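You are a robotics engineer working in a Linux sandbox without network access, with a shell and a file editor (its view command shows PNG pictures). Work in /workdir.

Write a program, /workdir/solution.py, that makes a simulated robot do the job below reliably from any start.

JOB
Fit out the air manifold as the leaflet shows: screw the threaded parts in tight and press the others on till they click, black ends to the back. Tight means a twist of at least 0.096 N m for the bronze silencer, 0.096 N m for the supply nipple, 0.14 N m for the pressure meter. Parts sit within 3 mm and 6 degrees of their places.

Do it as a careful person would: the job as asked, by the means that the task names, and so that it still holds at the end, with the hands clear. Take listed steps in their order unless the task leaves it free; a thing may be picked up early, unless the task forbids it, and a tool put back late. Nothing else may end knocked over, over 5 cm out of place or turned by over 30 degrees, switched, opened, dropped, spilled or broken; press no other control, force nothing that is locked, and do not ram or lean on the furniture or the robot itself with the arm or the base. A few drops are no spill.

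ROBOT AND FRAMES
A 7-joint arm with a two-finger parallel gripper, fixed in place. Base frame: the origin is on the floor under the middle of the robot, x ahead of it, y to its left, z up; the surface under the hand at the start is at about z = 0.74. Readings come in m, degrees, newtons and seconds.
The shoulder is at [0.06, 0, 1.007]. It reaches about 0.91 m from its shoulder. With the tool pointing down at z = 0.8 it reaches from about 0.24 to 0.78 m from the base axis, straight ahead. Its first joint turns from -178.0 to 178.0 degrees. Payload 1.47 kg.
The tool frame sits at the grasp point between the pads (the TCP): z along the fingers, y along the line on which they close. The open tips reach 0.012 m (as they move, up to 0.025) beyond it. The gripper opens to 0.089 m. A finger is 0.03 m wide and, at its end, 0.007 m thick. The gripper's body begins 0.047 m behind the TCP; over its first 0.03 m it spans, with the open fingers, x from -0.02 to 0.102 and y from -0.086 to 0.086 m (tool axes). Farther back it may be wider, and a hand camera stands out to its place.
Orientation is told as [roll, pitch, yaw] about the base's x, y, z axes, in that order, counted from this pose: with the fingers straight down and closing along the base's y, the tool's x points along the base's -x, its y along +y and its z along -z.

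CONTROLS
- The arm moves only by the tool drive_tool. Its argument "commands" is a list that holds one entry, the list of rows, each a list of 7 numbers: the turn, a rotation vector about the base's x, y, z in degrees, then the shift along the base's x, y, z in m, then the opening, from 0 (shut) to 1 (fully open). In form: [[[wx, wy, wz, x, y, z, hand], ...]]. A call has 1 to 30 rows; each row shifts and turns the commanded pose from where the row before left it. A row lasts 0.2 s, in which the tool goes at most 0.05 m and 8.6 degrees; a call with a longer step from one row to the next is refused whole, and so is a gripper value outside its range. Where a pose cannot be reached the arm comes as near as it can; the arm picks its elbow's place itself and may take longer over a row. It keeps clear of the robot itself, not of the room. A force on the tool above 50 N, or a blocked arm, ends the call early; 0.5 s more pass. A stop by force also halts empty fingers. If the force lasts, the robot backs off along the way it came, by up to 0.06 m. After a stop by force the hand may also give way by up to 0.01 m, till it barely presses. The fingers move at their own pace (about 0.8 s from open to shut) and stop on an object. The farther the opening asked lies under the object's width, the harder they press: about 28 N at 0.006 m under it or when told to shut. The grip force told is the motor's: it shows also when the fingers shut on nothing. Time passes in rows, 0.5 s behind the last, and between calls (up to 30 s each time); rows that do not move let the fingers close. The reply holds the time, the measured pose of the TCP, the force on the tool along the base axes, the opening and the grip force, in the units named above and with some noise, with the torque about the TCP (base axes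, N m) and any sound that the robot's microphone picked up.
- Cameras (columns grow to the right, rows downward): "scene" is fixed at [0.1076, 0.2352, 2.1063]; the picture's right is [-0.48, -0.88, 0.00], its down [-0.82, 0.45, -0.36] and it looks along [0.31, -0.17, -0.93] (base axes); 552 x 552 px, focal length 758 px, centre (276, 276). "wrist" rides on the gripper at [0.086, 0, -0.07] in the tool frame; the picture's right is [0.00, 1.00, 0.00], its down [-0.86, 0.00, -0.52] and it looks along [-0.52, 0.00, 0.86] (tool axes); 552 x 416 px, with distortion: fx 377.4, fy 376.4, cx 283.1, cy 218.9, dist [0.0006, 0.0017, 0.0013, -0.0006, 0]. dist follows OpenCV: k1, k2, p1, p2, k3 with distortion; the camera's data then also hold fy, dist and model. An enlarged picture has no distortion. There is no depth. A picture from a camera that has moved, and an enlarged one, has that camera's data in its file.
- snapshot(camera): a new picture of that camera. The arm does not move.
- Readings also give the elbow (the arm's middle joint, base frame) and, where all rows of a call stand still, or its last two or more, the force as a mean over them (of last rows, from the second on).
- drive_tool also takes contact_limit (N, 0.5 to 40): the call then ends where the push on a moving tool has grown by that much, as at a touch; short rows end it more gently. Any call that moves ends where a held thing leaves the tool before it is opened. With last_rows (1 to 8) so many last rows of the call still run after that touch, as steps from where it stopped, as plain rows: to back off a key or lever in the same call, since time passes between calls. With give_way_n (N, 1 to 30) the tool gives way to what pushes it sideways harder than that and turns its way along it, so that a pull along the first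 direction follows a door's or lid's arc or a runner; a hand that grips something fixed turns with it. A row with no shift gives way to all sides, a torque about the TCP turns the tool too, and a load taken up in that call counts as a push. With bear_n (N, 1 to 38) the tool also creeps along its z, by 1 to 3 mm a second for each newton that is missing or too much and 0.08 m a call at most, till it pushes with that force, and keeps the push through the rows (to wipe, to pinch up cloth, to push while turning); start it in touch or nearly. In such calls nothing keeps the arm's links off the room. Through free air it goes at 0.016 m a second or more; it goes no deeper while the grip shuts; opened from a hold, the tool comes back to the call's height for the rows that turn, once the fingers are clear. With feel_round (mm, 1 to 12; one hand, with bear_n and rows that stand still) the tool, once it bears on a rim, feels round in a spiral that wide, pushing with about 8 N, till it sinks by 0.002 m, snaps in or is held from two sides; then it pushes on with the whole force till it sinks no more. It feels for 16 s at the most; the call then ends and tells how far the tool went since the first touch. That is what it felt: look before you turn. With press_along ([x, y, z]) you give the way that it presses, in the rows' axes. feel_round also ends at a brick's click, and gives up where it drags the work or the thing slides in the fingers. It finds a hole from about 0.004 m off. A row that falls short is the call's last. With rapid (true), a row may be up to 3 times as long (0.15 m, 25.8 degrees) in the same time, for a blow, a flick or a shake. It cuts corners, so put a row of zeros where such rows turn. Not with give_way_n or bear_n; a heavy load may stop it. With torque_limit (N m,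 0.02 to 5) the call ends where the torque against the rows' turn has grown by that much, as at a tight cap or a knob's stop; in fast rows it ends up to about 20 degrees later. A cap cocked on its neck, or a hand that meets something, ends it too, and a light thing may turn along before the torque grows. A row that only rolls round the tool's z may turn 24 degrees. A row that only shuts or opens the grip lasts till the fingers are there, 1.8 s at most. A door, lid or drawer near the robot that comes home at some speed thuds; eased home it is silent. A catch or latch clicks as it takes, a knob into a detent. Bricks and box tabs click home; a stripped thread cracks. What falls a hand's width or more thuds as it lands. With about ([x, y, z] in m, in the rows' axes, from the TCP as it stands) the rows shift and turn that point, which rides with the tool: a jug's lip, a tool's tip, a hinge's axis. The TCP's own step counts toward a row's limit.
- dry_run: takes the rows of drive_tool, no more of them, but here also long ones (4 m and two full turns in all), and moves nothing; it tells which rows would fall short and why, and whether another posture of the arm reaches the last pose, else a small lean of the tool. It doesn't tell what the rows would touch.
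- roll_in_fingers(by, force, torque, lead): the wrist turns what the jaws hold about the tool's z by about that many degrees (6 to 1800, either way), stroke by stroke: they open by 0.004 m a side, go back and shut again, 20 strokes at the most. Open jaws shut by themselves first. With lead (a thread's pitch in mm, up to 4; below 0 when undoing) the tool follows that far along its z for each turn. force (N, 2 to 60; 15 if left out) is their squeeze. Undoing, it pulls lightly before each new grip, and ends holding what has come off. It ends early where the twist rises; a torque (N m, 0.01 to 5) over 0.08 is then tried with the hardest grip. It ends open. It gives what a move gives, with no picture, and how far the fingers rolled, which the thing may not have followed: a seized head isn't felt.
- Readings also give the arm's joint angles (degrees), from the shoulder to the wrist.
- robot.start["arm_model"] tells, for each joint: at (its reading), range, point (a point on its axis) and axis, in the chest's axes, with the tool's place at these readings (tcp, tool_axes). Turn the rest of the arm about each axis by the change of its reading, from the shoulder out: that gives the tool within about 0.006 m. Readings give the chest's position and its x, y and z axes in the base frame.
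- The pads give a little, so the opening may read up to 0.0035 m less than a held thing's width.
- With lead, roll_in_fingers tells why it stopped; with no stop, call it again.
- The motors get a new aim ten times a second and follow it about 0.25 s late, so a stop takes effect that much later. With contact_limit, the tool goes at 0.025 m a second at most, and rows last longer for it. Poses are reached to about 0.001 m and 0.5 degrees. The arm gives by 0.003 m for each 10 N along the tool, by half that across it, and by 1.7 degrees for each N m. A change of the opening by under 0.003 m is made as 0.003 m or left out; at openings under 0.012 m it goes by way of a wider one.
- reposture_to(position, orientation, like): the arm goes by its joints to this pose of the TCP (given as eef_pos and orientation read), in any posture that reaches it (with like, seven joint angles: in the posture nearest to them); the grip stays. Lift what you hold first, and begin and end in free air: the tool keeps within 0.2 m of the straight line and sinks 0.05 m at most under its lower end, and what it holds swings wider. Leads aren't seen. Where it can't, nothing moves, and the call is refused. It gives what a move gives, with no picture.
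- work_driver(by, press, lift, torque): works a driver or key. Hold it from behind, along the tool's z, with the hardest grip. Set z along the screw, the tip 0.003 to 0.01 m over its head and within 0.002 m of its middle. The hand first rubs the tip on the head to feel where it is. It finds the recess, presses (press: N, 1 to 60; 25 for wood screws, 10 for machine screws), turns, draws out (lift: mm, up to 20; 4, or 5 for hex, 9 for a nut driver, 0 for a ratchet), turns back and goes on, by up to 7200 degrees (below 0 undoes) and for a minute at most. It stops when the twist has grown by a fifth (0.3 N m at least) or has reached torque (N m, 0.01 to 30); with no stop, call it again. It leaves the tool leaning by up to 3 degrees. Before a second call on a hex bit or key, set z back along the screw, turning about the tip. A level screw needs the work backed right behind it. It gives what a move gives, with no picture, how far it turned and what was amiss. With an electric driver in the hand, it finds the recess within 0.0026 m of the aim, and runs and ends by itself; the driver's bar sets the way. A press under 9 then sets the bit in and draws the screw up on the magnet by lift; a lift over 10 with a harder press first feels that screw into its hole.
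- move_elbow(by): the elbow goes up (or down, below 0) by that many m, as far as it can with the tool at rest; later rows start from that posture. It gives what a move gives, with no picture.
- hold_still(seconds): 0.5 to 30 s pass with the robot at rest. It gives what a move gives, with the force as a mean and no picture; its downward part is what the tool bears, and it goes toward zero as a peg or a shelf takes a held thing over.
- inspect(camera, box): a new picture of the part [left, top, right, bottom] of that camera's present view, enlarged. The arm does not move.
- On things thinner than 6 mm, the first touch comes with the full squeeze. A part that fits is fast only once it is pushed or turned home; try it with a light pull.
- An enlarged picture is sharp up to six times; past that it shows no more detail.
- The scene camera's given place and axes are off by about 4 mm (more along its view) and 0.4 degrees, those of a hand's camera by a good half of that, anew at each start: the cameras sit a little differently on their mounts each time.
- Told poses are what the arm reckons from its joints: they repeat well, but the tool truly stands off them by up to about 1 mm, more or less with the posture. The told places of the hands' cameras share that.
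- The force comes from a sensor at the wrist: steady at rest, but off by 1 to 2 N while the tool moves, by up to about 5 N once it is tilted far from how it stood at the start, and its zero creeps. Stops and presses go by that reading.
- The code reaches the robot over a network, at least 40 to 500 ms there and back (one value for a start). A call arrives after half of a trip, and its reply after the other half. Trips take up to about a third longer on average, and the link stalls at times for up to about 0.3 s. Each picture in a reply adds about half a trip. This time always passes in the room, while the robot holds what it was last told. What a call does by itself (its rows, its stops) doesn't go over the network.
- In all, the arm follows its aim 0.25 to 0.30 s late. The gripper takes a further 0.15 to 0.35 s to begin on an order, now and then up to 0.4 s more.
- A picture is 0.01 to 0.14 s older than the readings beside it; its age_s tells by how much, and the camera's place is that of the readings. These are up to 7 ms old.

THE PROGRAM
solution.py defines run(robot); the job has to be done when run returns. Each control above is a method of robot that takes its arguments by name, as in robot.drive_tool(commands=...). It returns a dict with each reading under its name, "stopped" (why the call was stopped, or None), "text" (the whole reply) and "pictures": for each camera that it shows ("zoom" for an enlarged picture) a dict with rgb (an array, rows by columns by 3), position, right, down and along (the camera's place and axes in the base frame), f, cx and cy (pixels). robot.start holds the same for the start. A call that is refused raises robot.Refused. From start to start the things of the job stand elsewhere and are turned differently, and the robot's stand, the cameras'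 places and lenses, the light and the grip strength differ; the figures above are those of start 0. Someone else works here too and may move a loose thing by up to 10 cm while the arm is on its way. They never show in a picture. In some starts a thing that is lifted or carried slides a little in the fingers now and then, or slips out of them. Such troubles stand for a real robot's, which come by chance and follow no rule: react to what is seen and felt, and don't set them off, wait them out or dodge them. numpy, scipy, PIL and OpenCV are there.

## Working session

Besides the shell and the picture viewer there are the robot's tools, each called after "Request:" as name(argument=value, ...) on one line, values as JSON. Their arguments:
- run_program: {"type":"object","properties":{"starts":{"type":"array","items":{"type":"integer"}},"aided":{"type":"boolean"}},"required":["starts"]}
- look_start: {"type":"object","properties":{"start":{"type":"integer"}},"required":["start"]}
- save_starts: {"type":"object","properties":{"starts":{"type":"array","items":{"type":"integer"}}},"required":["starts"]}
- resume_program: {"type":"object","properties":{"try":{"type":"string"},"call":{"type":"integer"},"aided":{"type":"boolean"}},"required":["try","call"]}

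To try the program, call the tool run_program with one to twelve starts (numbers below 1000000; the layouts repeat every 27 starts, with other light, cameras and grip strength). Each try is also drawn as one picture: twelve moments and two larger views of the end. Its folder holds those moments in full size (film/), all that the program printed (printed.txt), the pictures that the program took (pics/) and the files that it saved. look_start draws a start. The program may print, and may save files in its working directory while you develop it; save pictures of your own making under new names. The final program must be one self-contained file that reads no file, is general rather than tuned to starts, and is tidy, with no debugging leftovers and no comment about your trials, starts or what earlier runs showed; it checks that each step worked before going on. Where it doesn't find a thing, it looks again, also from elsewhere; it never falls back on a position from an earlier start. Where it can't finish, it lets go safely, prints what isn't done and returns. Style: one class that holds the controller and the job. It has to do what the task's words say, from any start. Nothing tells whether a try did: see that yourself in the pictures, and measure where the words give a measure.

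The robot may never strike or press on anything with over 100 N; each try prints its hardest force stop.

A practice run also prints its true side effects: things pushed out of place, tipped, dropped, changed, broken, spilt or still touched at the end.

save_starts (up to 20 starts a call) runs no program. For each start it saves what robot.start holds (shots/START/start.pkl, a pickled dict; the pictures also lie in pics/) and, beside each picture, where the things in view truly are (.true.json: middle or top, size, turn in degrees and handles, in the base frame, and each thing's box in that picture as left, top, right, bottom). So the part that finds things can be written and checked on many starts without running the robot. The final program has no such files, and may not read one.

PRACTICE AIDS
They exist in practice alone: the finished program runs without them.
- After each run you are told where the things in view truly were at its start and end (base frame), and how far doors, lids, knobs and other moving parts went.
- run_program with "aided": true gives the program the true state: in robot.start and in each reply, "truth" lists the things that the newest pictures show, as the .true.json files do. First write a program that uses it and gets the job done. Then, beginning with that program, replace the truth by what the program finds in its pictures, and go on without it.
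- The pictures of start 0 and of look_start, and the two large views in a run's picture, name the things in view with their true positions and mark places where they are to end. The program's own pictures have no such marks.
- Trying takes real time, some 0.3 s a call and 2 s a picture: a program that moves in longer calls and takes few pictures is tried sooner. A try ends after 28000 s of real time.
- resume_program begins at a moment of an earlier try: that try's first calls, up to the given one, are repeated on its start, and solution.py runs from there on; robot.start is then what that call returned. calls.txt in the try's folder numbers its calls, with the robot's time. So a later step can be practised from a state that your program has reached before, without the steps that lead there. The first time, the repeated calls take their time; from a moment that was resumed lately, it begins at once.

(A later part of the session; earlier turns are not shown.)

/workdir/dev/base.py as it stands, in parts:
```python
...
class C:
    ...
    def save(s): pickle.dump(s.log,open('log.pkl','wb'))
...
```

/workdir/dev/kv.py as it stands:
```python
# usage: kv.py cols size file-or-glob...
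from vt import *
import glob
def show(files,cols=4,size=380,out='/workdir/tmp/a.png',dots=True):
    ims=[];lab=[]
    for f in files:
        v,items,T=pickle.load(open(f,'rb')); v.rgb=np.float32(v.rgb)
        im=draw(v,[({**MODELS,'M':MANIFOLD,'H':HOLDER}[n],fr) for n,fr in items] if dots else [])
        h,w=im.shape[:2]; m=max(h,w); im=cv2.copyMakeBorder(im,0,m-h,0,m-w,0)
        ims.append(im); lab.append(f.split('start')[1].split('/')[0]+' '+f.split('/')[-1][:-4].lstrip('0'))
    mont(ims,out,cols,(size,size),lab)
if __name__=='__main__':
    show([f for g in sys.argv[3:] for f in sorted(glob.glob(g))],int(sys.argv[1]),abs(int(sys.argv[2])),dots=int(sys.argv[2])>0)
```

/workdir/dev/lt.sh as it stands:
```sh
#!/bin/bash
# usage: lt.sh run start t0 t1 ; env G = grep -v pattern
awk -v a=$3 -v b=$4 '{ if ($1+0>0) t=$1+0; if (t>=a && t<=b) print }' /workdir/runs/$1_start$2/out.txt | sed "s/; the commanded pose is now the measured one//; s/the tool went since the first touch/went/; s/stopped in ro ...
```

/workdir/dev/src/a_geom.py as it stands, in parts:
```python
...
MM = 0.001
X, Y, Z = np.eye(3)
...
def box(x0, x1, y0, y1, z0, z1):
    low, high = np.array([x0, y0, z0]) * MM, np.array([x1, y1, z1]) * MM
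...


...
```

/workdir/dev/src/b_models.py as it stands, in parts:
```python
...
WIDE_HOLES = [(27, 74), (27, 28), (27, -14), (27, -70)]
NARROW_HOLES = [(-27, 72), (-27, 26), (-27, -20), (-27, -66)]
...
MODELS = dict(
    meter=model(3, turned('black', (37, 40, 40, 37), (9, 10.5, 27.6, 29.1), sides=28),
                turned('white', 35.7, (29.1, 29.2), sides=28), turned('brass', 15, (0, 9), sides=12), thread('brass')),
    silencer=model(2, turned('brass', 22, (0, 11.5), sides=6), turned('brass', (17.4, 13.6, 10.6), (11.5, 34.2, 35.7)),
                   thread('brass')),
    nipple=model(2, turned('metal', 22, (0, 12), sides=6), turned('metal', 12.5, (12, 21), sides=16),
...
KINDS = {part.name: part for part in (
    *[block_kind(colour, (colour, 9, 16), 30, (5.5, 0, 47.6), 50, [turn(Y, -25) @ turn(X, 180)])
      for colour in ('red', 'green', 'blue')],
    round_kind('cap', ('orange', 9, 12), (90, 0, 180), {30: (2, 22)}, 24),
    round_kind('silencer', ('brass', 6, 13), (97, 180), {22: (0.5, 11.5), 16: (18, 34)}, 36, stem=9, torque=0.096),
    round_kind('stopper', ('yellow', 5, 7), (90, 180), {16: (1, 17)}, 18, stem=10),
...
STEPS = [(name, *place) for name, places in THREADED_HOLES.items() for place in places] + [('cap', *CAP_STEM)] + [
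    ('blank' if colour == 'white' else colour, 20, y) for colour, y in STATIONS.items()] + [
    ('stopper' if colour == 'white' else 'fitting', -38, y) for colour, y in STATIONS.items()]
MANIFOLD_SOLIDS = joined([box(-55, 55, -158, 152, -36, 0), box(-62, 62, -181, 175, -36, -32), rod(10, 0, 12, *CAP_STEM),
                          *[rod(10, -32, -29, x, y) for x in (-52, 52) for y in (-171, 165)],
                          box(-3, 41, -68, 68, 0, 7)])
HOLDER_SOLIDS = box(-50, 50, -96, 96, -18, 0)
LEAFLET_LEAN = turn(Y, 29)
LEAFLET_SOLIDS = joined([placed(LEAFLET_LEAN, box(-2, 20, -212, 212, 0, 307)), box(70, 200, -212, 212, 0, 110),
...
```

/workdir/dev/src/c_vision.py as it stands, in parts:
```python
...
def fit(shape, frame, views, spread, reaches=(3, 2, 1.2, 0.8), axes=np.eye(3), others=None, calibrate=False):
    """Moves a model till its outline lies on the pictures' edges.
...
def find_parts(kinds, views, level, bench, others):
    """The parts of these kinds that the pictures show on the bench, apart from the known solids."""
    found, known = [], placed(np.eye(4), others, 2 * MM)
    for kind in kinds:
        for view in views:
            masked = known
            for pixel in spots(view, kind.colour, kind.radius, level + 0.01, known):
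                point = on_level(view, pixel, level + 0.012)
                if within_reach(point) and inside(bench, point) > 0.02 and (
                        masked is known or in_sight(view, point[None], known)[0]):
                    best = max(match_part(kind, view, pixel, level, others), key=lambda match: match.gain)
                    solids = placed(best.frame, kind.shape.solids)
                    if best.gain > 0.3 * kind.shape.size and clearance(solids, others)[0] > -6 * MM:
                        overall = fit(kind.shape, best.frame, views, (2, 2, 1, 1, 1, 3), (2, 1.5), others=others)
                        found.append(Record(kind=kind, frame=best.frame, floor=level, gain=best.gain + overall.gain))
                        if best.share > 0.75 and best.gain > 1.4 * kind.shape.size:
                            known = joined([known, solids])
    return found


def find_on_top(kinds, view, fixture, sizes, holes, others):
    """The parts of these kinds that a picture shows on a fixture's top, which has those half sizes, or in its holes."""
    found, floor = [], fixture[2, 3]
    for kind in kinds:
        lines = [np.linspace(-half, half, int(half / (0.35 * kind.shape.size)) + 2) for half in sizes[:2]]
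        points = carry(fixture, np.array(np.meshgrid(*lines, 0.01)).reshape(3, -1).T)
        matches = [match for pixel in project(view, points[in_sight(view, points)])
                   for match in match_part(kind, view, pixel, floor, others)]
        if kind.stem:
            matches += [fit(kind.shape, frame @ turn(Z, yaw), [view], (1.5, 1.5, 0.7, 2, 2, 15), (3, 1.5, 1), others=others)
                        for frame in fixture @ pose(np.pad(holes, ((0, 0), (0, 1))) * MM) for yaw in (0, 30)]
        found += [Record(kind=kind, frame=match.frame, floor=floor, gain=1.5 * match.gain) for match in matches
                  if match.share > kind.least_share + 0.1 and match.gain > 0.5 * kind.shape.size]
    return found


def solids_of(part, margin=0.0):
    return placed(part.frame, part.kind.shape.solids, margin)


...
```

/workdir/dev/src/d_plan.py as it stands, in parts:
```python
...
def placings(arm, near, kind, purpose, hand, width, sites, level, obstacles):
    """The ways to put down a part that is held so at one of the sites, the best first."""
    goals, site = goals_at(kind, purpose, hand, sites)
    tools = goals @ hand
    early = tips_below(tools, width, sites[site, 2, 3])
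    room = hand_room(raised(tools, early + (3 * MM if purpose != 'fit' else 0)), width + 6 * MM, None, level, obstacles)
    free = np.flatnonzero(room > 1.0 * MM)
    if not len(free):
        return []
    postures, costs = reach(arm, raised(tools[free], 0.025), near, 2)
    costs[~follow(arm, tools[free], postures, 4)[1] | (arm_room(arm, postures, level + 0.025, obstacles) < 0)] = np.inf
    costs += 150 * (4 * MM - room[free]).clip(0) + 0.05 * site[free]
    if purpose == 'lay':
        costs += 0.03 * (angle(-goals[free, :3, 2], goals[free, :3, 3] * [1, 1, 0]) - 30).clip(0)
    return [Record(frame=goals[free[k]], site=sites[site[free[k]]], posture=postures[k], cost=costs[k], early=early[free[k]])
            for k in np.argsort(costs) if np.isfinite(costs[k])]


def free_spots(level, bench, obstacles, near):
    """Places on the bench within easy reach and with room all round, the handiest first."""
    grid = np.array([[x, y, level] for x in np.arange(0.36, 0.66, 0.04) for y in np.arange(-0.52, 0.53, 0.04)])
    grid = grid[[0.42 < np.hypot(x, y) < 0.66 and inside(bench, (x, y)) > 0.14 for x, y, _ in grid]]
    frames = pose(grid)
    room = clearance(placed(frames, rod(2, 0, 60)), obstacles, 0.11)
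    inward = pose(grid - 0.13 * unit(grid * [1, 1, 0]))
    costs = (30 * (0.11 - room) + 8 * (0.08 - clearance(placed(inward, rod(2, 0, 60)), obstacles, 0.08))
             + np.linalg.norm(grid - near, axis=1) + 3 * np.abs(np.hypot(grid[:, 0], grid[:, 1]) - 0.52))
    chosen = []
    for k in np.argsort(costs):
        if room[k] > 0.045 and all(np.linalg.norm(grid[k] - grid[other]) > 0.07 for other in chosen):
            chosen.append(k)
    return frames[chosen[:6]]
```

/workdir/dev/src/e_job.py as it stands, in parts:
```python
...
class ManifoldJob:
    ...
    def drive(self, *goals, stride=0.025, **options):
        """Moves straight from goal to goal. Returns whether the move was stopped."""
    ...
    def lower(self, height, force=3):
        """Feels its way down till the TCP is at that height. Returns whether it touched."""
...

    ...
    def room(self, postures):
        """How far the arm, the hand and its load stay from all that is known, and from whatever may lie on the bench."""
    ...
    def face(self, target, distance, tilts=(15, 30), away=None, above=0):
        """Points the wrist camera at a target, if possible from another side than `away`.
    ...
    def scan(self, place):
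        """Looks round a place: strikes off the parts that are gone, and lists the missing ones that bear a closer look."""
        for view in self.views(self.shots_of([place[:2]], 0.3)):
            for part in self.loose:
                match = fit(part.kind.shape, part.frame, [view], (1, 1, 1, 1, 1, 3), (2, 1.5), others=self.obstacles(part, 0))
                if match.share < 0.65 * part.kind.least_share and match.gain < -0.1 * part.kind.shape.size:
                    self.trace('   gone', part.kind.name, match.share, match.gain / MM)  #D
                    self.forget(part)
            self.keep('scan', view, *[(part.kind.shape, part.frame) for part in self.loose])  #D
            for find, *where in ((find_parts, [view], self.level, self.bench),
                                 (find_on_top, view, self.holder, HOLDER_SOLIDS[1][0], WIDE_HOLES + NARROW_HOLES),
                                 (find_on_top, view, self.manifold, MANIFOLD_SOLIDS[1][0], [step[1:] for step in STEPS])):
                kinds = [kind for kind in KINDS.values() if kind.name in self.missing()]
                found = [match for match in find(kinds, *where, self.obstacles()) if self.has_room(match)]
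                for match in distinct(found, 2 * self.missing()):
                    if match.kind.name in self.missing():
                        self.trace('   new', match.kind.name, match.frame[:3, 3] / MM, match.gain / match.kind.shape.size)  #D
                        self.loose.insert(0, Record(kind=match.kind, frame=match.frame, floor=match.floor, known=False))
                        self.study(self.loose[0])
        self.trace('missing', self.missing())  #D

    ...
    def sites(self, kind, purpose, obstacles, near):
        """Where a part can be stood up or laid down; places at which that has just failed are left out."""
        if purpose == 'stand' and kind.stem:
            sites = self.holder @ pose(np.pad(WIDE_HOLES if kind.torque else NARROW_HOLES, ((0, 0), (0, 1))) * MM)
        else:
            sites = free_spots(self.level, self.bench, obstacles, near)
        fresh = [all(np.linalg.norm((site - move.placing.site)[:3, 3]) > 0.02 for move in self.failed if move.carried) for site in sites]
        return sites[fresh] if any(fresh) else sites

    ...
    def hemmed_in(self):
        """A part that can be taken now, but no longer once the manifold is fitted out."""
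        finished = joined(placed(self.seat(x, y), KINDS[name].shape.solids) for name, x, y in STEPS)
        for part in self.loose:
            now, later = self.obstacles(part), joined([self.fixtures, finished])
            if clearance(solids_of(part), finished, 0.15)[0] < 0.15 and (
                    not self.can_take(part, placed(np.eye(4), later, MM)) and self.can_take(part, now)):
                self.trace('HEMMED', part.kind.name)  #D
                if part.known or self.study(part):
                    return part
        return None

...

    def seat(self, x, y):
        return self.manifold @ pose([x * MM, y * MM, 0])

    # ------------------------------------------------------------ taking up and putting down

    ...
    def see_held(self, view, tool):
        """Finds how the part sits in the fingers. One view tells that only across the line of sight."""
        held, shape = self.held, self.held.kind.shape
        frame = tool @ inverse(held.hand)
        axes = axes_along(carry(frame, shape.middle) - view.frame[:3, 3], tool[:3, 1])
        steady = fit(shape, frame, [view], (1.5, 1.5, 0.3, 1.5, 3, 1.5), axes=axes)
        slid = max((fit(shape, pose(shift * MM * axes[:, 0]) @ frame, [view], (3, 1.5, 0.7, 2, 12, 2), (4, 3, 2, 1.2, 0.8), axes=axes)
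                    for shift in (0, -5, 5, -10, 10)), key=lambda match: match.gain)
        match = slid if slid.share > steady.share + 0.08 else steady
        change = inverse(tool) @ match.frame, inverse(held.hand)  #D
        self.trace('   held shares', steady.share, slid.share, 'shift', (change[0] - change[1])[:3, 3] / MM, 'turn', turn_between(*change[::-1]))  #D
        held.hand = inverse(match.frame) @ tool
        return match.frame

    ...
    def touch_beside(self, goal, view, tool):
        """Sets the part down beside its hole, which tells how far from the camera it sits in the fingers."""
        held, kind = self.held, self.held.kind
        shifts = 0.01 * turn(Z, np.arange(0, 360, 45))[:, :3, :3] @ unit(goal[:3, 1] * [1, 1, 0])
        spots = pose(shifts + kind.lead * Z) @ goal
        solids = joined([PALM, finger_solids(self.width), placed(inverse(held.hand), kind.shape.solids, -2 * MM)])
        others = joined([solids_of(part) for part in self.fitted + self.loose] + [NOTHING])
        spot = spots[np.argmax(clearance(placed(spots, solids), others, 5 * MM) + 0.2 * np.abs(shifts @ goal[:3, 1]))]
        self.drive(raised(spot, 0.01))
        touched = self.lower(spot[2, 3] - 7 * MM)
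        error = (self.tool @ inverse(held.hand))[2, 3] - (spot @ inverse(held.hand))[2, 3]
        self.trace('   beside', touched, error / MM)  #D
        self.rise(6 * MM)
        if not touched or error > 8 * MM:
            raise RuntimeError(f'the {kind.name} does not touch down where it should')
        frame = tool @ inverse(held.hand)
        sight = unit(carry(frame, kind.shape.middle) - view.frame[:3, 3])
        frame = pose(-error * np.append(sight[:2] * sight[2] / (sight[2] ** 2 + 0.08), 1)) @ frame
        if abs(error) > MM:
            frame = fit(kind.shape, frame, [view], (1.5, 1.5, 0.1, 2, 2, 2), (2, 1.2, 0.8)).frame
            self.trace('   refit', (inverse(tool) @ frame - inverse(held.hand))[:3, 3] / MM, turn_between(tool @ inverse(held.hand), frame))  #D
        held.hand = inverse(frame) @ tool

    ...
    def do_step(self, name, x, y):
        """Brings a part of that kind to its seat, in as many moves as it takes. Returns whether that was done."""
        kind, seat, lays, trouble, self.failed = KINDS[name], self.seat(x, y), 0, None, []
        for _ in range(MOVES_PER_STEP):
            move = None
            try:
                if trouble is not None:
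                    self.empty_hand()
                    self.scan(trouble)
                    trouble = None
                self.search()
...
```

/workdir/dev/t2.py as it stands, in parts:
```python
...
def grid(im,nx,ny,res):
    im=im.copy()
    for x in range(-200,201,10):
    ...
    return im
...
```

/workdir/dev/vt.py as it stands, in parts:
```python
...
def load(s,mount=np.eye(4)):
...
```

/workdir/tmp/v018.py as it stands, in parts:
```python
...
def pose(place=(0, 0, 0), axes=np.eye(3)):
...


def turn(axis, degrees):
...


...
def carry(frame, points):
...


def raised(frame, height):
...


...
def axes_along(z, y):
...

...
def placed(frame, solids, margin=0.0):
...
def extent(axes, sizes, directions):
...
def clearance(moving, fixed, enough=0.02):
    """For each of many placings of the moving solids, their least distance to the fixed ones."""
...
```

View /workdir/tmp/a.png

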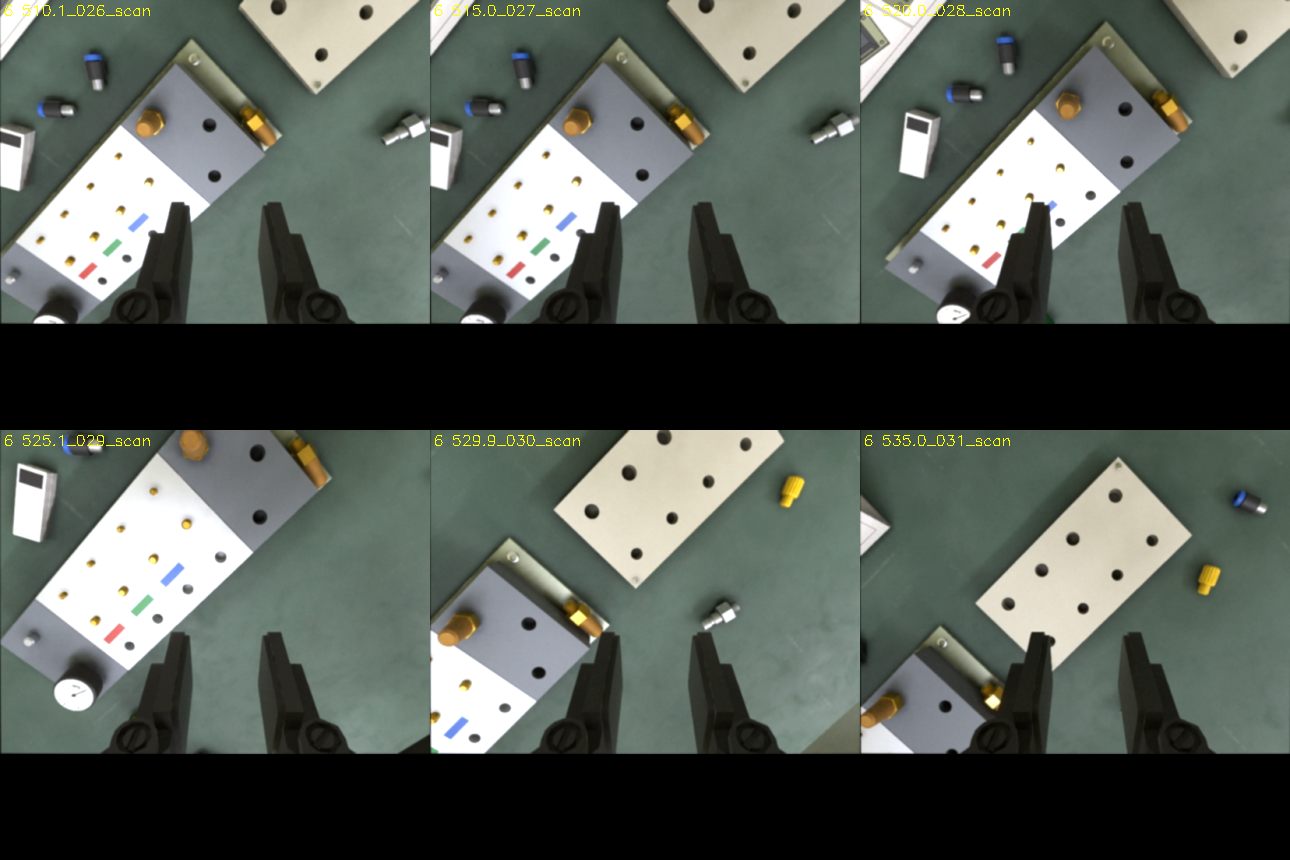

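```bash
cd /workdir; export G='push|missing'; echo "--6"; W=150 dev/lt.sh 018 6 1618 1660; echo "--6b"; W=150 dev/lt.sh 018 6 1725 1790; echo "--8"; W=150 dev/lt.sh 018 8 105 175; echo "--8b"; W=150 dev/lt.sh 018 8 520 580; echo "--19"; W=150 dev/lt.sh 018 19 1125 1190
```

```text
--6
 1620.0 study fitting shares 0.86 0.86 tilt 90.31 at [438.37,278.9,748.09] low -0.47
 1620.0 plan fitting stand w 16.0 theta 31.31 lean 59.0 costs 5.64 1.55 early 5.08
 1627.9 hover share 0.87 shift [0.42,-0.0,0.07] [0.0,0.11,-0.18]
 1631.4 down [-0.03,-0.11,-0.52] False [-0.3,-0.3,0.5]
 1632.8 grip 16.0 [-0.2,-0.4,0.5]
 1637.3 REFUSED [65.5,17.7,5.8,146.7,79.7,-56.6,-18.6] [21.49,9.25,-1.62,134.37,59.16,-4.27,37.72] [0.6,0.11,0.89] [-38.73,-1.14,102.28] True
 1647.5 held shares 0.91 0.9 shift [-0.05,1.39,0.28] turn [0.25,-2.51,-0.11]
 1647.5 site share 0.98 [-0.27,0.14,-0.28]
 1650.6 beside True 10.46
fitting: the fitting does not touch down where it should
 1653.5 aside stand [0.59,-0.25,0.76]
 1655.7 held shares 0.21 0.87 shift [7.12,-0.04,7.48] turn [1.25,0.39,-0.74]
 1655.7 site share 1.0 [-0.16,-0.23,-0.27]
 1659.0 beside True 0.61
--6b
 1728.8 study stopper shares 1.0 1.0 tilt 91.02 at [518.67,-352.21,748.65] low -0.14
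 1728.8 plan stopper lay w 16.0 theta 91.02 lean 0.0 costs 0.23 5.09 early 0.0
 1734.5 hover share 1.0 shift [-0.12,-0.17,-0.11] [-0.12,-0.04,0.52]
 1737.9 down [-0.34,0.5,-0.06] False [-0.5,0.4,0.3]
 1739.3 grip 16.0 [-0.5,0.4,0.5]
 1749.1 bench True [0.34,-0.61,16.91] [-0.7,0.5,1.1]
stopper: something lies in the way
 1750.9 aside lay [0.4,-0.4,0.74]
 1755.2 bench True [0.14,0.09,16.81] [-0.6,0.4,0.8]
 1775.9 gone stopper 0.12 -8.98
 1775.9 new stopper [386.99,-319.25,748.22] 4.64
 1782.4 study stopper shares 0.99 0.99 tilt 90.26 at [383.09,-319.9,748.48] low -0.14
 1782.4 plan stopper stand w 16.0 theta 31.26 lean 59.0 costs 4.63 1.46 early 5.33
--8
 106.9 study meter shares 0.52 0.59 tilt 89.85 at [432.13,-274.05,760.56] low 0.77
 106.9 plan meter stand w 40.0 theta 44.85 lean 45.0 costs 1.49 1.03 early 0.0
 116.8 hover share 0.65 shift [0.53,0.25,-0.16] [-0.01,-0.06,-0.09]
 121.0 down [0.48,0.11,0.17] False [0.0,0.2,0.6]
 122.7 grip 39.3 [-0.2,0.3,0.7]
 136.2 held shares 0.75 0.75 shift [-1.97,0.0,-1.62] turn [-0.03,0.44,-0.0]
 136.2 site share 0.69 [-2.15,0.17,0.52]
 139.4 beside True 20.96
meter: the meter does not touch down where it should
 142.4 aside stand [0.64,-0.2,0.76]
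 145.1 held shares 0.8 0.81 shift [-0.33,0.45,-0.0] turn [-0.02,-0.41,0.02]
 145.1 site share 0.47 [-1.89,0.1,0.56]
 149.2 beside True -0.23
 156.2 entry False [0.03,-0.47,0.4] early 2.19 [0.4,-0.2,0.0]
 162.5 plan meter fit w 40.0 theta 0.02 lean 0.08 costs 0.11 0.16 early 0.0
 168.0 hover share 0.98 shift [0.33,0.33,-0.28] [0.12,-0.19,-0.27]
 172.1 down [0.4,-0.05,-0.46] False [0.0,0.0,-0.2]
 173.6 grip 39.9 [0.1,0.1,0.1]
--8b
 520.0 entry False [0.5,-0.35,0.43] early 0.0 [0.2,-0.6,1.6]
 523.3 plan silencer fit w 22.0 theta 0.0 lean 0.09 costs 1.73 0.22 early 0.0
 533.8 hover share 1.0 shift [1.01,0.67,-0.26] [-0.18,0.23,0.27]
 537.9 down [-0.03,-0.03,-0.57] False [-0.4,-0.1,0.5]
 539.6 grip 19.1 [-0.4,-0.3,0.2]
 546.8 held shares 0.06 0.45 shift [7.89,-0.27,8.33] turn [-1.29,-0.97,-0.45]
 546.8 site share 1.0 [-1.9,-0.07,0.34]
 549.5 beside True 14.08
silencer: the silencer does not touch down where it should
 552.3 aside stand [0.64,-0.2,0.76]
 556.1 held shares 0.27 0.65 shift [1.76,1.73,3.31] turn [-1.94,-10.23,-1.01]
 556.1 site share 0.64 [-1.56,0.73,-0.04]
 559.3 beside True 15.87
 563.1 aside stand [0.44,-0.28,0.75]
 570.0 bench True [0.07,0.13,15.93] [-0.4,-0.4,0.5]
--19
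 1128.0 bench True [0.11,-0.58,-1.8] [0.0,0.0,0.6]
 1131.1 plan blue fit w 62.0 theta 0.0 lean 0.0 costs 0.35 0.13 early 0.0
 1138.4 hover share 0.87 shift [0.74,-0.38,-0.19] [-0.19,-0.26,-0.04]
 1142.3 down [0.38,-0.41,-0.3] False [-0.1,0.0,0.2]
 1143.6 grip 61.9 [0.0,0.1,0.3]
 1153.0 held shares 0.16 0.32 shift [-5.08,0.64,-6.58] turn [0.17,1.24,-0.02]
 1153.0 site share 0.65 [0.26,0.18,0.23]
 1155.9 beside True 21.57
blue: the blue does not touch down where it should
 1158.6 aside stand [0.4,0.36,0.74]
 1165.4 bench True [0.23,-0.01,21.91] [0.4,0.1,-0.3]
 1167.4 aside stand [0.4,0.36,0.74]
 1171.4 bench True [0.43,0.29,22.31] [0.2,0.0,0.1]
```

```bash
cd /workdir; python3 - <<'E'
from PIL import Image
ims=[Image.open(f'runs/018_start{s}/film.png').crop((640,600,1280,1000)) for s in (8,18,19)]
o=Image.new('RGB',(1280,800))
for i,im in enumerate(ims): o.paste(im,((i%2)*640,(i//2)*400))
o.save('tmp/b.png')
E
grep -h proud runs/018_start{8,18,19}/out.txt | awk '{print $3,$6}' | tr '\n' ' '
```

```text
0.88 0.41] 0.86 0.51] 0.99 0.41] 0.37 1.23] 1.0 0.55] 0.85 -0.12] 0.68 0.09] 0.64 0.41] 1.0 -0.32] 0.93 -0.1] 0.92 0.39] 0.95 -0.3] 0.97 -0.22] 0.91 0.47] 1.0 0.96] 0.98 0.42] 0.7 1.55] 0.96 0.3] 0.87 -0.23] 0.6 -0.13] 0.65 -0.05] 0.98 -0.22] 0.93 -0.41] 0.92 -0.63] 0.94 -0.61] 0.96 -0.86] 0.87 0.55] 0.84 -0.27] 0.97 0.02] 0.77 0.15] 1.0 0.45] 0.81 1.2] 0.75 0.42] 0.58 -0.18] 0.85 -0.58] 0.97 -0.21] 0.9 -0.4] 0.94 -0.35] 0.96 -0.67] 0.93 -0.53] 
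```

View /workdir/tmp/b.png

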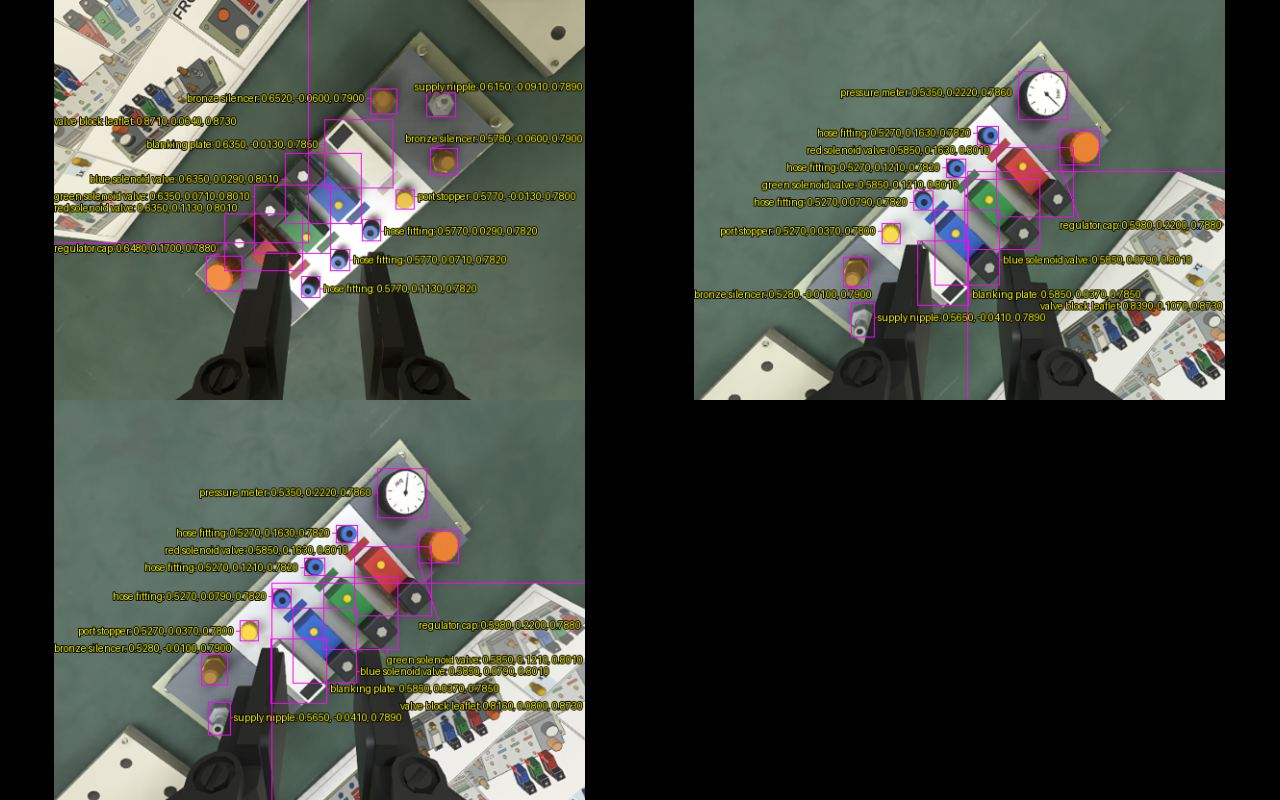

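```bash
cd /workdir/dev; G='push' W=150 ./lt.sh 018 8 0 107; G='push' W=150 ./lt.sh 018 8 570 660; python3 kv.py 3 430 '../runs/018_start8/k/0013[0-9]*.pkl' '../runs/018_start8/k/0014[0-9]*.pkl' '../runs/018_start8/k/0054[0-9]*site.pkl' '../runs/018_start8/k/0055[0-9]*site.pkl' '../runs/018_start19/k/0115[0-9]*site.pkl' '../runs/018_start6/k/0165[0-9]*site.pkl'
```

```text
 25.7 first 0.79 0.87
 44.9 fixtures 0.92 0.96 0.74 [617.26,50.0,775.85] [617.06,-272.47,758.14] mount [-0.32,-1.09,-2.83]
 44.9 missing ['fitting']
 44.9 ===== ('meter',-30,122) cpu 8.14
 52.6 new fitting [643.62,-244.53,758.06] 2.09
 63.9 study fitting shares 0.8 0.82 tilt 0.4 at [643.43,-244.22,763.83] low -9.53
 63.9 missing []
 73.0 study meter shares 0.9 0.9 tilt 0.04 at [465.94,-281.22,759.06] low 0.11
 73.0 plan meter fit w 40.0 theta 0.04 lean 0.01 costs 0.19 0.13 early 0.0
 79.6 hover share 0.93 shift [0.23,0.49,0.19] [-0.02,0.03,0.09]
 83.8 down [0.5,0.21,-0.53] False [-0.2,-0.1,0.1]
 85.2 grip 39.9 [0.1,0.0,0.3]
 90.0 >> ['stopped: the held thing left the tool'] F [-0.2,-0.1,0.0] w 0.03 z 0.86
meter: the meter slipped out of the fingers
 97.3 new meter [443.51,-275.28,759.35] 4.45
 106.9 study meter shares 0.52 0.59 tilt 89.85 at [432.13,-274.05,760.56] low 0.77
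 106.9 missing []
 106.9 plan meter stand w 40.0 theta 44.85 lean 45.0 costs 1.49 1.03 early 0.0
 570.0 bench True [0.07,0.13,15.93] [-0.4,-0.4,0.5]
 587.9 missing []
 595.9 study silencer shares 0.08 0.12 tilt 179.65 at [447.97,-284.1,761.89] low -0.34
 595.9 REJECT 0.38 True
 599.2 new silencer [450.15,-302.62,749.99] 4.03
 606.6 study silencer shares 0.64 0.66 tilt 97.14 at [446.12,-316.59,750.0] low 0.85
 606.6 missing []
 606.6 plan silencer stand w 16.0 theta 33.14 lean 64.0 costs 2.61 2.24 early 0.0
 613.7 hover share 0.98 shift [-0.89,-0.1,-0.19] [0.04,-0.01,2.1]
 617.8 down [0.09,0.01,-0.42] False [-0.4,0.1,0.6]
 619.5 grip 15.5 [-0.4,0.1,1.0]
 632.0 held shares 0.37 0.63 shift [-3.3,-2.38,0.26] turn [2.36,-10.67,-1.35]
 632.0 site share 0.98 [-0.04,1.28,0.32]
 636.2 beside True 0.15
 643.2 entry False [-0.0,-0.55,0.92] early 0.0 [-0.1,1.2,2.9]
 646.5 plan silencer fit w 22.0 theta 0.07 lean 0.03 costs 1.67 0.24 early 0.0
 653.2 hover share 0.96 shift [0.09,-0.45,-0.15] [0.28,0.05,-0.65]
 657.3 down [0.06,-0.03,-0.82] False [-0.5,-0.1,0.6]
 659.0 grip 21.2 [-3.4,-0.4,1.5]
```

View /workdir/tmp/a.png

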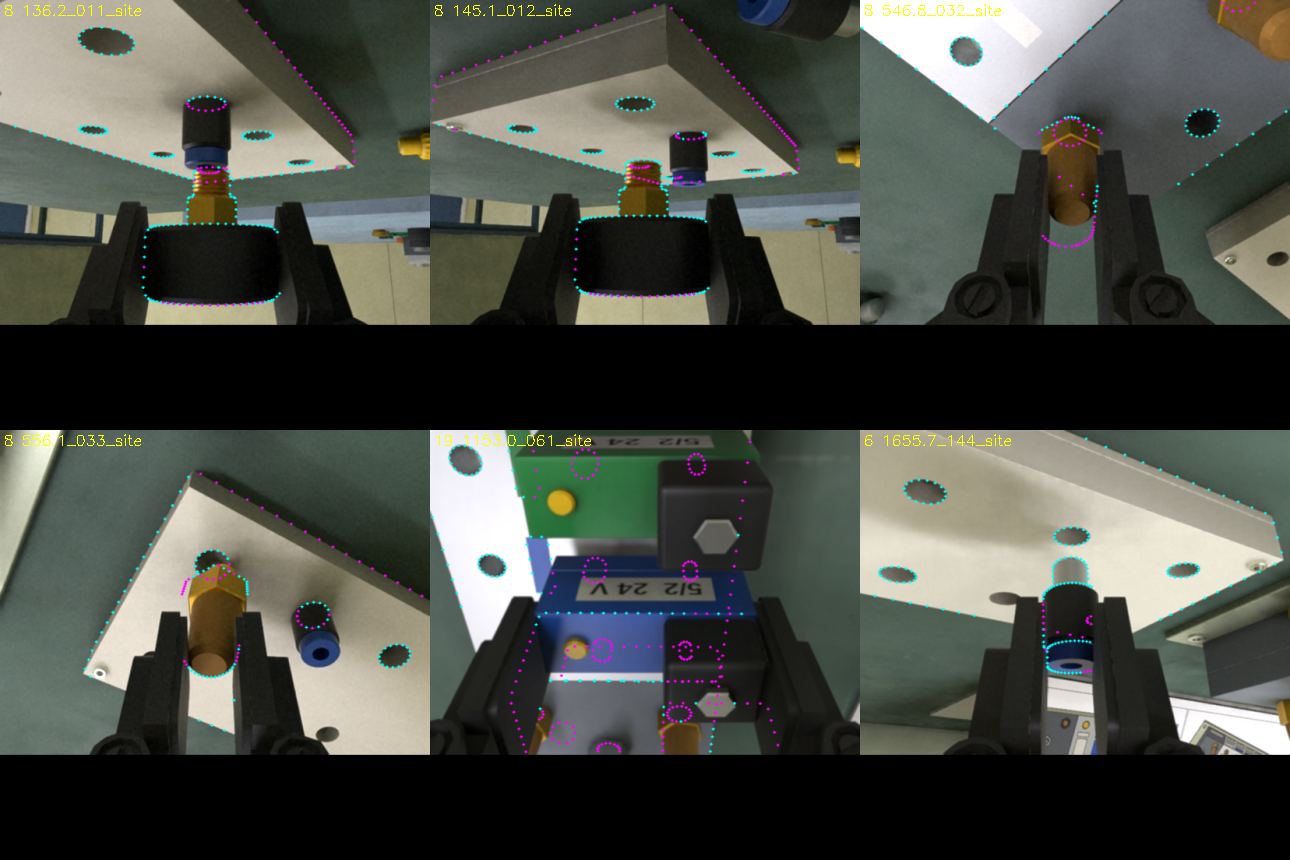

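```bash
cd /workdir/dev; rm -rf src_old5; cp -r src src_old5; python3 - <<'E'
import re
def sub(f,a,b):
    s=open('src/'+f).read(); assert s.count(a)==1,(f,a,s.count(a)); open('src/'+f,'w').write(s.replace(a,b))
# the part's own room at a site
sub('d_plan.py',"""    free = np.flatnonzero(room > 1.0 * MM)
""","""    vacant = clearance(placed(raised(goals, kind.lead + 2 * MM), kind.shape.solids), obstacles, MM) > 0
    free = np.flatnonzero(vacant & (room > MM))
""")
sub('d_plan.py',"""        if room[k] > 0.045 and all(np.linalg.norm(grid[k] - grid[other]) > 0.07 for other in chosen):
""","""        if not chosen or room[k] > 0.045 and np.linalg.norm(grid[chosen] - grid[k], axis=1).min() > 0.07:
""")
# the flange no longer masks what lies on it
sub('c_vision.py',"""    found, known = [], placed(np.eye(4), others, 2 * MM)
""","""    frames, sizes = others
    tall = frames[:, 2, 3] + extent(frames[:, :3, :3], sizes, Z[None])[:, 0] > level + 9 * MM
    found, known = [], placed(np.eye(4), (frames[tall], sizes[tall]), 2 * MM)
""")
sub('c_vision.py',"""def find_on_top(kinds, view, fixture, sizes, holes, others):
    \"\"\"The parts of these kinds that a picture shows on a fixture's top, which has those half sizes, or in its holes.\"\"\"
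    found, floor = [], fixture[2, 3]
    for kind in kinds:
        lines = [np.linspace(-half, half, int(half / (0.35 * kind.shape.size)) + 2) for half in sizes[:2]]
        points = carry(fixture, np.array(np.meshgrid(*lines, 0.01)).reshape(3, -1).T)
""","""def find_on_top(kinds, view, fixture, face, others):
    \"\"\"The parts of these kinds that a picture shows on a level face of a fixture, or in its holes.\"\"\"
    found, floor = [], fixture[2, 3] + face.z * MM
    for kind in kinds:
        lines = [np.linspace(low, high, int((high - low) * MM / (0.7 * kind.shape.size)) + 2) for low, high in (face.x, face.y)]
        points = carry(fixture, np.array(np.meshgrid(*lines, face.z + 10)).reshape(3, -1).T * MM)
""")
sub('c_vision.py',"""        if kind.stem:
            matches += [fit(kind.shape, frame @ turn(Z, yaw), [view], (1.5, 1.5, 0.7, 2, 2, 15), (3, 1.5, 1), others=others)
                        for frame in fixture @ pose(np.pad(holes, ((0, 0), (0, 1))) * MM) for yaw in (0, 30)]
""","""        matches += [fit(kind.shape, site_on(fixture, *place) @ turn(Z, yaw), [view], (1.5, 1.5, 0.7, 2, 2, 15), (3, 1.5, 1),
                        others=others) for place in face.holes for yaw in (0, 30) if kind.stem]
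""")
sub('c_vision.py',"""def solids_of(part, margin=0.0):""","""def site_on(fixture, x, y):
    return fixture @ pose([x * MM, y * MM, 0])


def solids_of(part, margin=0.0):""")
sub('b_models.py',"""HOLDER_SOLIDS = box(-50, 50, -96, 96, -18, 0)
""","""MANIFOLD_FACES = [Record(x=(-55, 55), y=(-158, 152), z=0, holes=[step[1:] for step in STEPS]),
                  *[Record(x=(-62, 62), y=ledge, z=-32, holes=[]) for ledge in ((-181, -168), (162, 175))]]
HOLDER_SOLIDS = box(-50, 50, -96, 96, -18, 0)
HOLDER_FACE = Record(x=(-50, 50), y=(-96, 96), z=0, holes=WIDE_HOLES + NARROW_HOLES)
""")
sub('e_job.py',"""            for find, *where in ((find_parts, [view], self.level, self.bench),
                                 (find_on_top, view, self.holder, HOLDER_SOLIDS[1][0], WIDE_HOLES + NARROW_HOLES),
                                 (find_on_top, view, self.manifold, MANIFOLD_SOLIDS[1][0], [step[1:] for step in STEPS])):
""","""            for find, *where in ((find_parts, [view], self.level, self.bench), (find_on_top, view, self.holder, HOLDER_FACE),
                                 *[(find_on_top, view, self.manifold, face) for face in MANIFOLD_FACES]):
""")
sub('e_job.py',"""            sites = self.holder @ pose(np.pad(WIDE_HOLES if kind.torque else NARROW_HOLES, ((0, 0), (0, 1))) * MM)
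""","""            sites = np.array([site_on(self.holder, x, y) for x, y in (WIDE_HOLES if kind.torque else NARROW_HOLES)])
""")
sub('e_job.py',"""placed(self.seat(x, y), KINDS[name].shape.solids)""","""placed(site_on(self.manifold, x, y), KINDS[name].shape.solids)""")
sub('e_job.py',"""    def seat(self, x, y):
        return self.manifold @ pose([x * MM, y * MM, 0])

""","")
sub('e_job.py',"KINDS[name], self.seat(x, y), 0","KINDS[name], site_on(self.manifold, x, y), 0")
# slides
sub('e_job.py',"""        slid = max((fit(shape, pose(shift * MM * axes[:, 0]) @ frame, [view], (3, 1.5, 0.7, 2, 12, 2), (4, 3, 2, 1.2, 0.8), axes=axes)
                    for shift in (0, -5, 5, -10, 10)), key=lambda match: match.gain)
""","""        shifts = np.concatenate([np.outer((0, -5, 5, -10), axes[:, 0]), np.outer((5, 10, 15, 20, 25), -Z)]) * MM
        slid = max((fit(shape, pose(shift) @ frame, [view], (3, 1.5, 0.7, 2, 12, 2), (4, 3, 2, 1.2, 0.8), axes=axes)
                    for shift in shifts), key=lambda match: match.gain)
""")
sub('e_job.py',"""        self.drive(raised(spot, 0.01))
        touched = self.lower(spot[2, 3] - 7 * MM)
""","""        self.drive(raised(spot, max(self.aim[2, 3] - spot[2, 3], 0.01)))
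        touched = self.lower(spot[2, 3] - 7 * MM)
""")
E
cat > t5.py <<'E'
# offline: see_held with the new hypotheses, over all kept site views
from vt import *
import glob,sys
from multiprocessing import Pool
def work(f):
    v,items,T=pickle.load(open(f,'rb')); v.rgb=np.float32(v.rgb)
    n,frame=items[0]; shape=MODELS[n]
    axes = axes_along(carry(frame, shape.middle) - v.frame[:3, 3], T[:3, 1])
    steady = fit(shape, frame, [v], (1.5, 1.5, 0.3, 1.5, 3, 1.5), axes=axes)
    shifts = np.concatenate([np.outer((0, -5, 5, -10), axes[:, 0]), np.outer((5, 10, 15, 20, 25), -Z)]) * MM
    slid = max((fit(shape, pose(shift) @ frame, [v], (3, 1.5, 0.7, 2, 12, 2), (4, 3, 2, 1.2, 0.8), axes=axes) for shift in shifts), key=lambda m: m.gain)
    return f,n,steady.share,slid.share,(slid.frame-frame)[:3,3]/MM,steady.gain/MM,slid.gain/MM
if __name__=='__main__':
    fs=sorted(glob.glob('/workdir/runs/01[78]_start*/k/*site.pkl'))
    R=Pool(8).map(work,fs); print(len(R))
    for f,n,a,b,d,g0,g1 in R:
        if b>a+0.08 or (np.linalg.norm(d)>3) or a<0.45: print(f.split('runs/')[1][:-13],n,round(a,2),round(b,2),d.round(1),round(g0),round(g1))
E
nproc; OMP_NUM_THREADS=1 python3 t5.py
```

```text
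2
489
017_start0/k/01957.6 fitting 0.96 0.96 [-2.   0.5 -2.7] 62 62
017_start0/k/02202.7 stopper 0.94 0.97 [-1.6 -1.7 -2.6] 43 53
017_start1/k/01375.9 blue 0.7 0.82 [ 0.5 -1.4 -2. ] 117 160
017_start1/k/01826.8 fitting 0.9 0.97 [-1.8  0.9 -2.5] 61 65
017_start1/k/01951.5 fitting 0.94 0.97 [-1.   1.6 -2.4] 63 67
017_start1/k/02069.6 fitting 0.95 0.98 [-1.7 -1.  -2.5] 63 64
017_start1/k/02180.0 stopper 0.94 0.97 [-2.  -1.1 -2.6] 40 43
017_start10/k/00333.4 silencer 0.75 0.78 [-0.9  1.7 -2.4] 44 51
017_start10/k/00686.2 nipple 0.87 0.89 [-0.9  1.7 -2.8] 78 82
017_start10/k/02082.5 fitting 0.96 0.98 [-1.3  1.4 -2.6] 67 71
017_start18/k/00593.9 nipple 0.69 0.75 [-0.8 -1.2 -4.2] 45 51
017_start18/k/02163.7 fitting 0.92 0.93 [-1.9 -0.5 -2.6] 65 66
017_start18/k/02266.8 fitting 0.95 0.97 [-1.9 -0.4 -2.5] 68 71
017_start18/k/02477.2 stopper 0.84 0.91 [-2.4  0.4 -2.9] 37 44
017_start19/k/02377.1 fitting 0.97 0.97 [-1.9 -0.5 -2.4] 69 72
017_start19/k/02511.4 fitting 0.92 0.93 [-2.  -0.4 -2.6] 65 67
017_start19/k/02661.9 stopper 0.92 0.96 [-2.4  0.2 -2.7] 40 44
017_start2/k/01388.9 blue 0.72 0.81 [ 0.4 -1.4 -2. ] 121 154
017_start2/k/01978.0 fitting 0.91 0.9 [ 0.   2.2 -2.8] 59 59
017_start2/k/02064.3 fitting 0.9 0.92 [ 1.8  1.1 -2.6] 74 77
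017_start2/k/02194.1 stopper 0.75 0.96 [ 0.4  2.4 -2.6] 30 43
017_start20/k/00222.6 meter 0.38 0.34 [-0.6 -0.  -5. ] 9 -3
017_start20/k/00253.2 meter 0.4 0.34 [-0.1 -0.5 -0. ] 12 -3
017_start20/k/00281.9 meter 0.39 0.37 [-1.1 -0.7 -5.1] 11 5
017_start20/k/00294.9 meter 0.3 0.37 [-1.4 -0.6 -5.1] -12 5
017_start20/k/00632.9 silencer 0.78 0.88 [ 1.2  0.3 -0.2] 36 43
017_start20/k/02747.2 fitting 0.76 0.88 [ 0.4  1.1 -0.1] 45 55
017_start20/k/03208.5 stopper 0.8 0.91 [ 0.7  0.3 -0.3] 37 45
017_start21/k/02438.7 fitting 0.93 0.95 [-1.   1.7 -2.5] 66 70
017_start21/k/02645.3 stopper 0.93 0.96 [ 2.   2.6 -8.2] 31 36
017_start22/k/02197.3 fitting 0.95 0.95 [-2.  -0.5 -2.6] 60 61
017_start22/k/02319.3 fitting 0.9 0.91 [-2.  -0.5 -2.6] 62 62
017_start25/k/01032.8 red 0.68 0.77 [ 0.3 -1.4 -2. ] 108 140
017_start25/k/02369.7 fitting 0.95 0.97 [-1.9 -0.4 -2.4] 69 70
017_start5/k/00398.9 silencer 0.78 0.87 [ 0.   1.2 -0.3] 36 42
017_start5/k/01046.1 green 0.65 0.73 [-0.4  1.8 -2.7] 114 149
017_start5/k/01640.3 fitting 0.91 0.94 [-2.   0.5 -2.7] 70 73
017_start5/k/01741.5 fitting 0.72 0.87 [-0.6  0.3 -0.1] 43 55
017_start5/k/01773.9 fitting 0.91 0.92 [-2.   0.  -2.6] 64 66
017_start5/k/01936.4 fitting 0.94 0.94 [-0.9  1.7 -2.4] 60 61
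017_start5/k/02063.8 stopper 0.9 0.9 [-2.2  0.4 -2.6] 41 45
017_start9/k/02166.5 stopper 0.91 0.94 [-0.5  2.2 -2.5] 39 40
018_start11/k/01327.4 blank 0.91 0.93 [ 0.5 -2.4 -2. ] 162 167
018_start11/k/01423.1 fitting 0.96 0.97 [-1.7  1.  -2.5] 67 71
018_start11/k/01773.1 stopper 0.76 0.92 [ 1.1  2.4 -8.5] 23 34
018_start11/k/01809.3 stopper 0.72 0.79 [ 2.  -1.4 -2.8] 25 30
018_start18/k/00359.7 silencer 0.86 0.86 [-1.4 -1.3 -2.3] 59 62
018_start18/k/00904.0 cap 0.78 0.86 [-0.5  1.3 -1.5] 47 56
018_start18/k/01363.3 fitting 0.96 0.98 [-1.8 -0.5 -2.5] 69 71
018_start18/k/01499.8 fitting 0.98 0.99 [-1.8 -0.5 -2.5] 71 71
018_start18/k/01595.4 fitting 0.95 0.97 [-1.9 -0.4 -2.5] 69 70
018_start18/k/01649.3 stopper 0.8 0.83 [-0.2  1.6 -4.2] 26 29
018_start18/k/01680.9 stopper 0.87 0.9 [ 2.  -1.4 -2.8] 37 42
018_start19/k/01153.0 blue 0.32 0.35 [  0.    5.1 -25.9] -9 -2
018_start19/k/01507.4 fitting 0.93 0.94 [-1.7  1.1 -2.6] 68 70
018_start19/k/01716.4 fitting 0.96 0.95 [-2.  -0.5 -2.5] 68 69
018_start19/k/01796.7 stopper 0.87 0.9 [ 0.2  1.5 -4.3] 29 31
018_start19/k/01831.2 stopper 0.95 0.99 [ 1.9 -1.2 -2.6] 41 46
018_start20/k/01396.3 fitting 0.92 0.93 [-1.7  0.9 -2.4] 65 66
018_start20/k/01484.6 fitting 0.97 0.96 [-1.8  0.9 -2.4] 72 72
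018_start21/k/01115.4 green 0.59 0.77 [-0.5 -1.4 -2.5] 85 152
018_start21/k/01302.5 blank 0.69 0.74 [-0.2 -3.  -2.7] 99 113
018_start21/k/01389.7 fitting 0.93 0.92 [-1.7 -1.1 -2.7] 60 60
018_start21/k/01551.2 fitting 0.95 0.94 [-1.7 -1.1 -2.8] 62 67
018_start21/k/01677.6 fitting 0.93 0.96 [-1.8  0.5 -2.5] 70 75
018_start21/k/01765.9 stopper 0.77 0.84 [-2.  -0.9 -2.7] 34 36
018_start22/k/01282.0 green 0.7 0.85 [-0.4  1.4 -2. ] 123 184
018_start22/k/01630.9 fitting 0.96 0.96 [-1.8 -1.  -2.6] 61 61
018_start22/k/01754.4 fitting 0.92 0.93 [-2.  -0.5 -2.5] 57 58
018_start22/k/01874.9 stopper 0.9 0.87 [-2.2 -0.6 -2.5] 37 37
018_start3/k/00751.3 cap 0.85 0.94 [-1.   0.8 -1.4] 54 63
018_start3/k/01131.3 blank 0.7 0.88 [ 0.7 -2.9 -2.2] 101 154
018_start3/k/01483.0 fitting 0.95 0.95 [-1.7  1.  -2.5] 62 65
018_start4/k/01226.6 fitting 0.95 0.98 [-1.8  1.  -2.6] 71 76
018_start4/k/01425.8 fitting 0.96 0.97 [-1.4  1.4 -2.6] 71 74
018_start4/k/01505.8 stopper 0.81 0.92 [-2.2  0.6 -2.6] 28 40
018_start5/k/01305.7 fitting 0.93 0.95 [-1.9 -0.5 -2.5] 67 69
018_start5/k/01441.8 fitting 0.95 0.96 [-1.9 -0.5 -2.5] 69 71
018_start5/k/01576.8 fitting 0.97 0.97 [-1.9  0.5 -2.5] 71 72
018_start6/k/01686.5 fitting 0.93 0.95 [-2.   0.5 -2.7] 72 78
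018_start6/k/01806.9 stopper 0.84 0.94 [-0.7 -0.8 -0.2] 37 44
018_start7/k/00637.6 nipple 0.73 0.81 [ 1.   0.6 -4.3] 54 67
018_start7/k/01270.7 fitting 0.97 0.98 [-1.7  0.9 -2.4] 73 74
018_start7/k/01527.6 fitting 0.97 0.97 [-1.8  0.5 -2.4] 74 75
018_start7/k/01614.7 stopper 0.89 0.91 [-1.9  1.1 -2.5] 39 42
018_start8/k/00546.8 silencer 0.47 0.81 [-3.7 -3.7 -7.2] 7 28
018_start8/k/00632.0 silencer 0.73 0.85 [ 0.3 -0.9  0.8] 32 42
018_start8/k/01794.9 fitting 0.85 0.87 [-1.8 -1.  -2.7] 59 61
```

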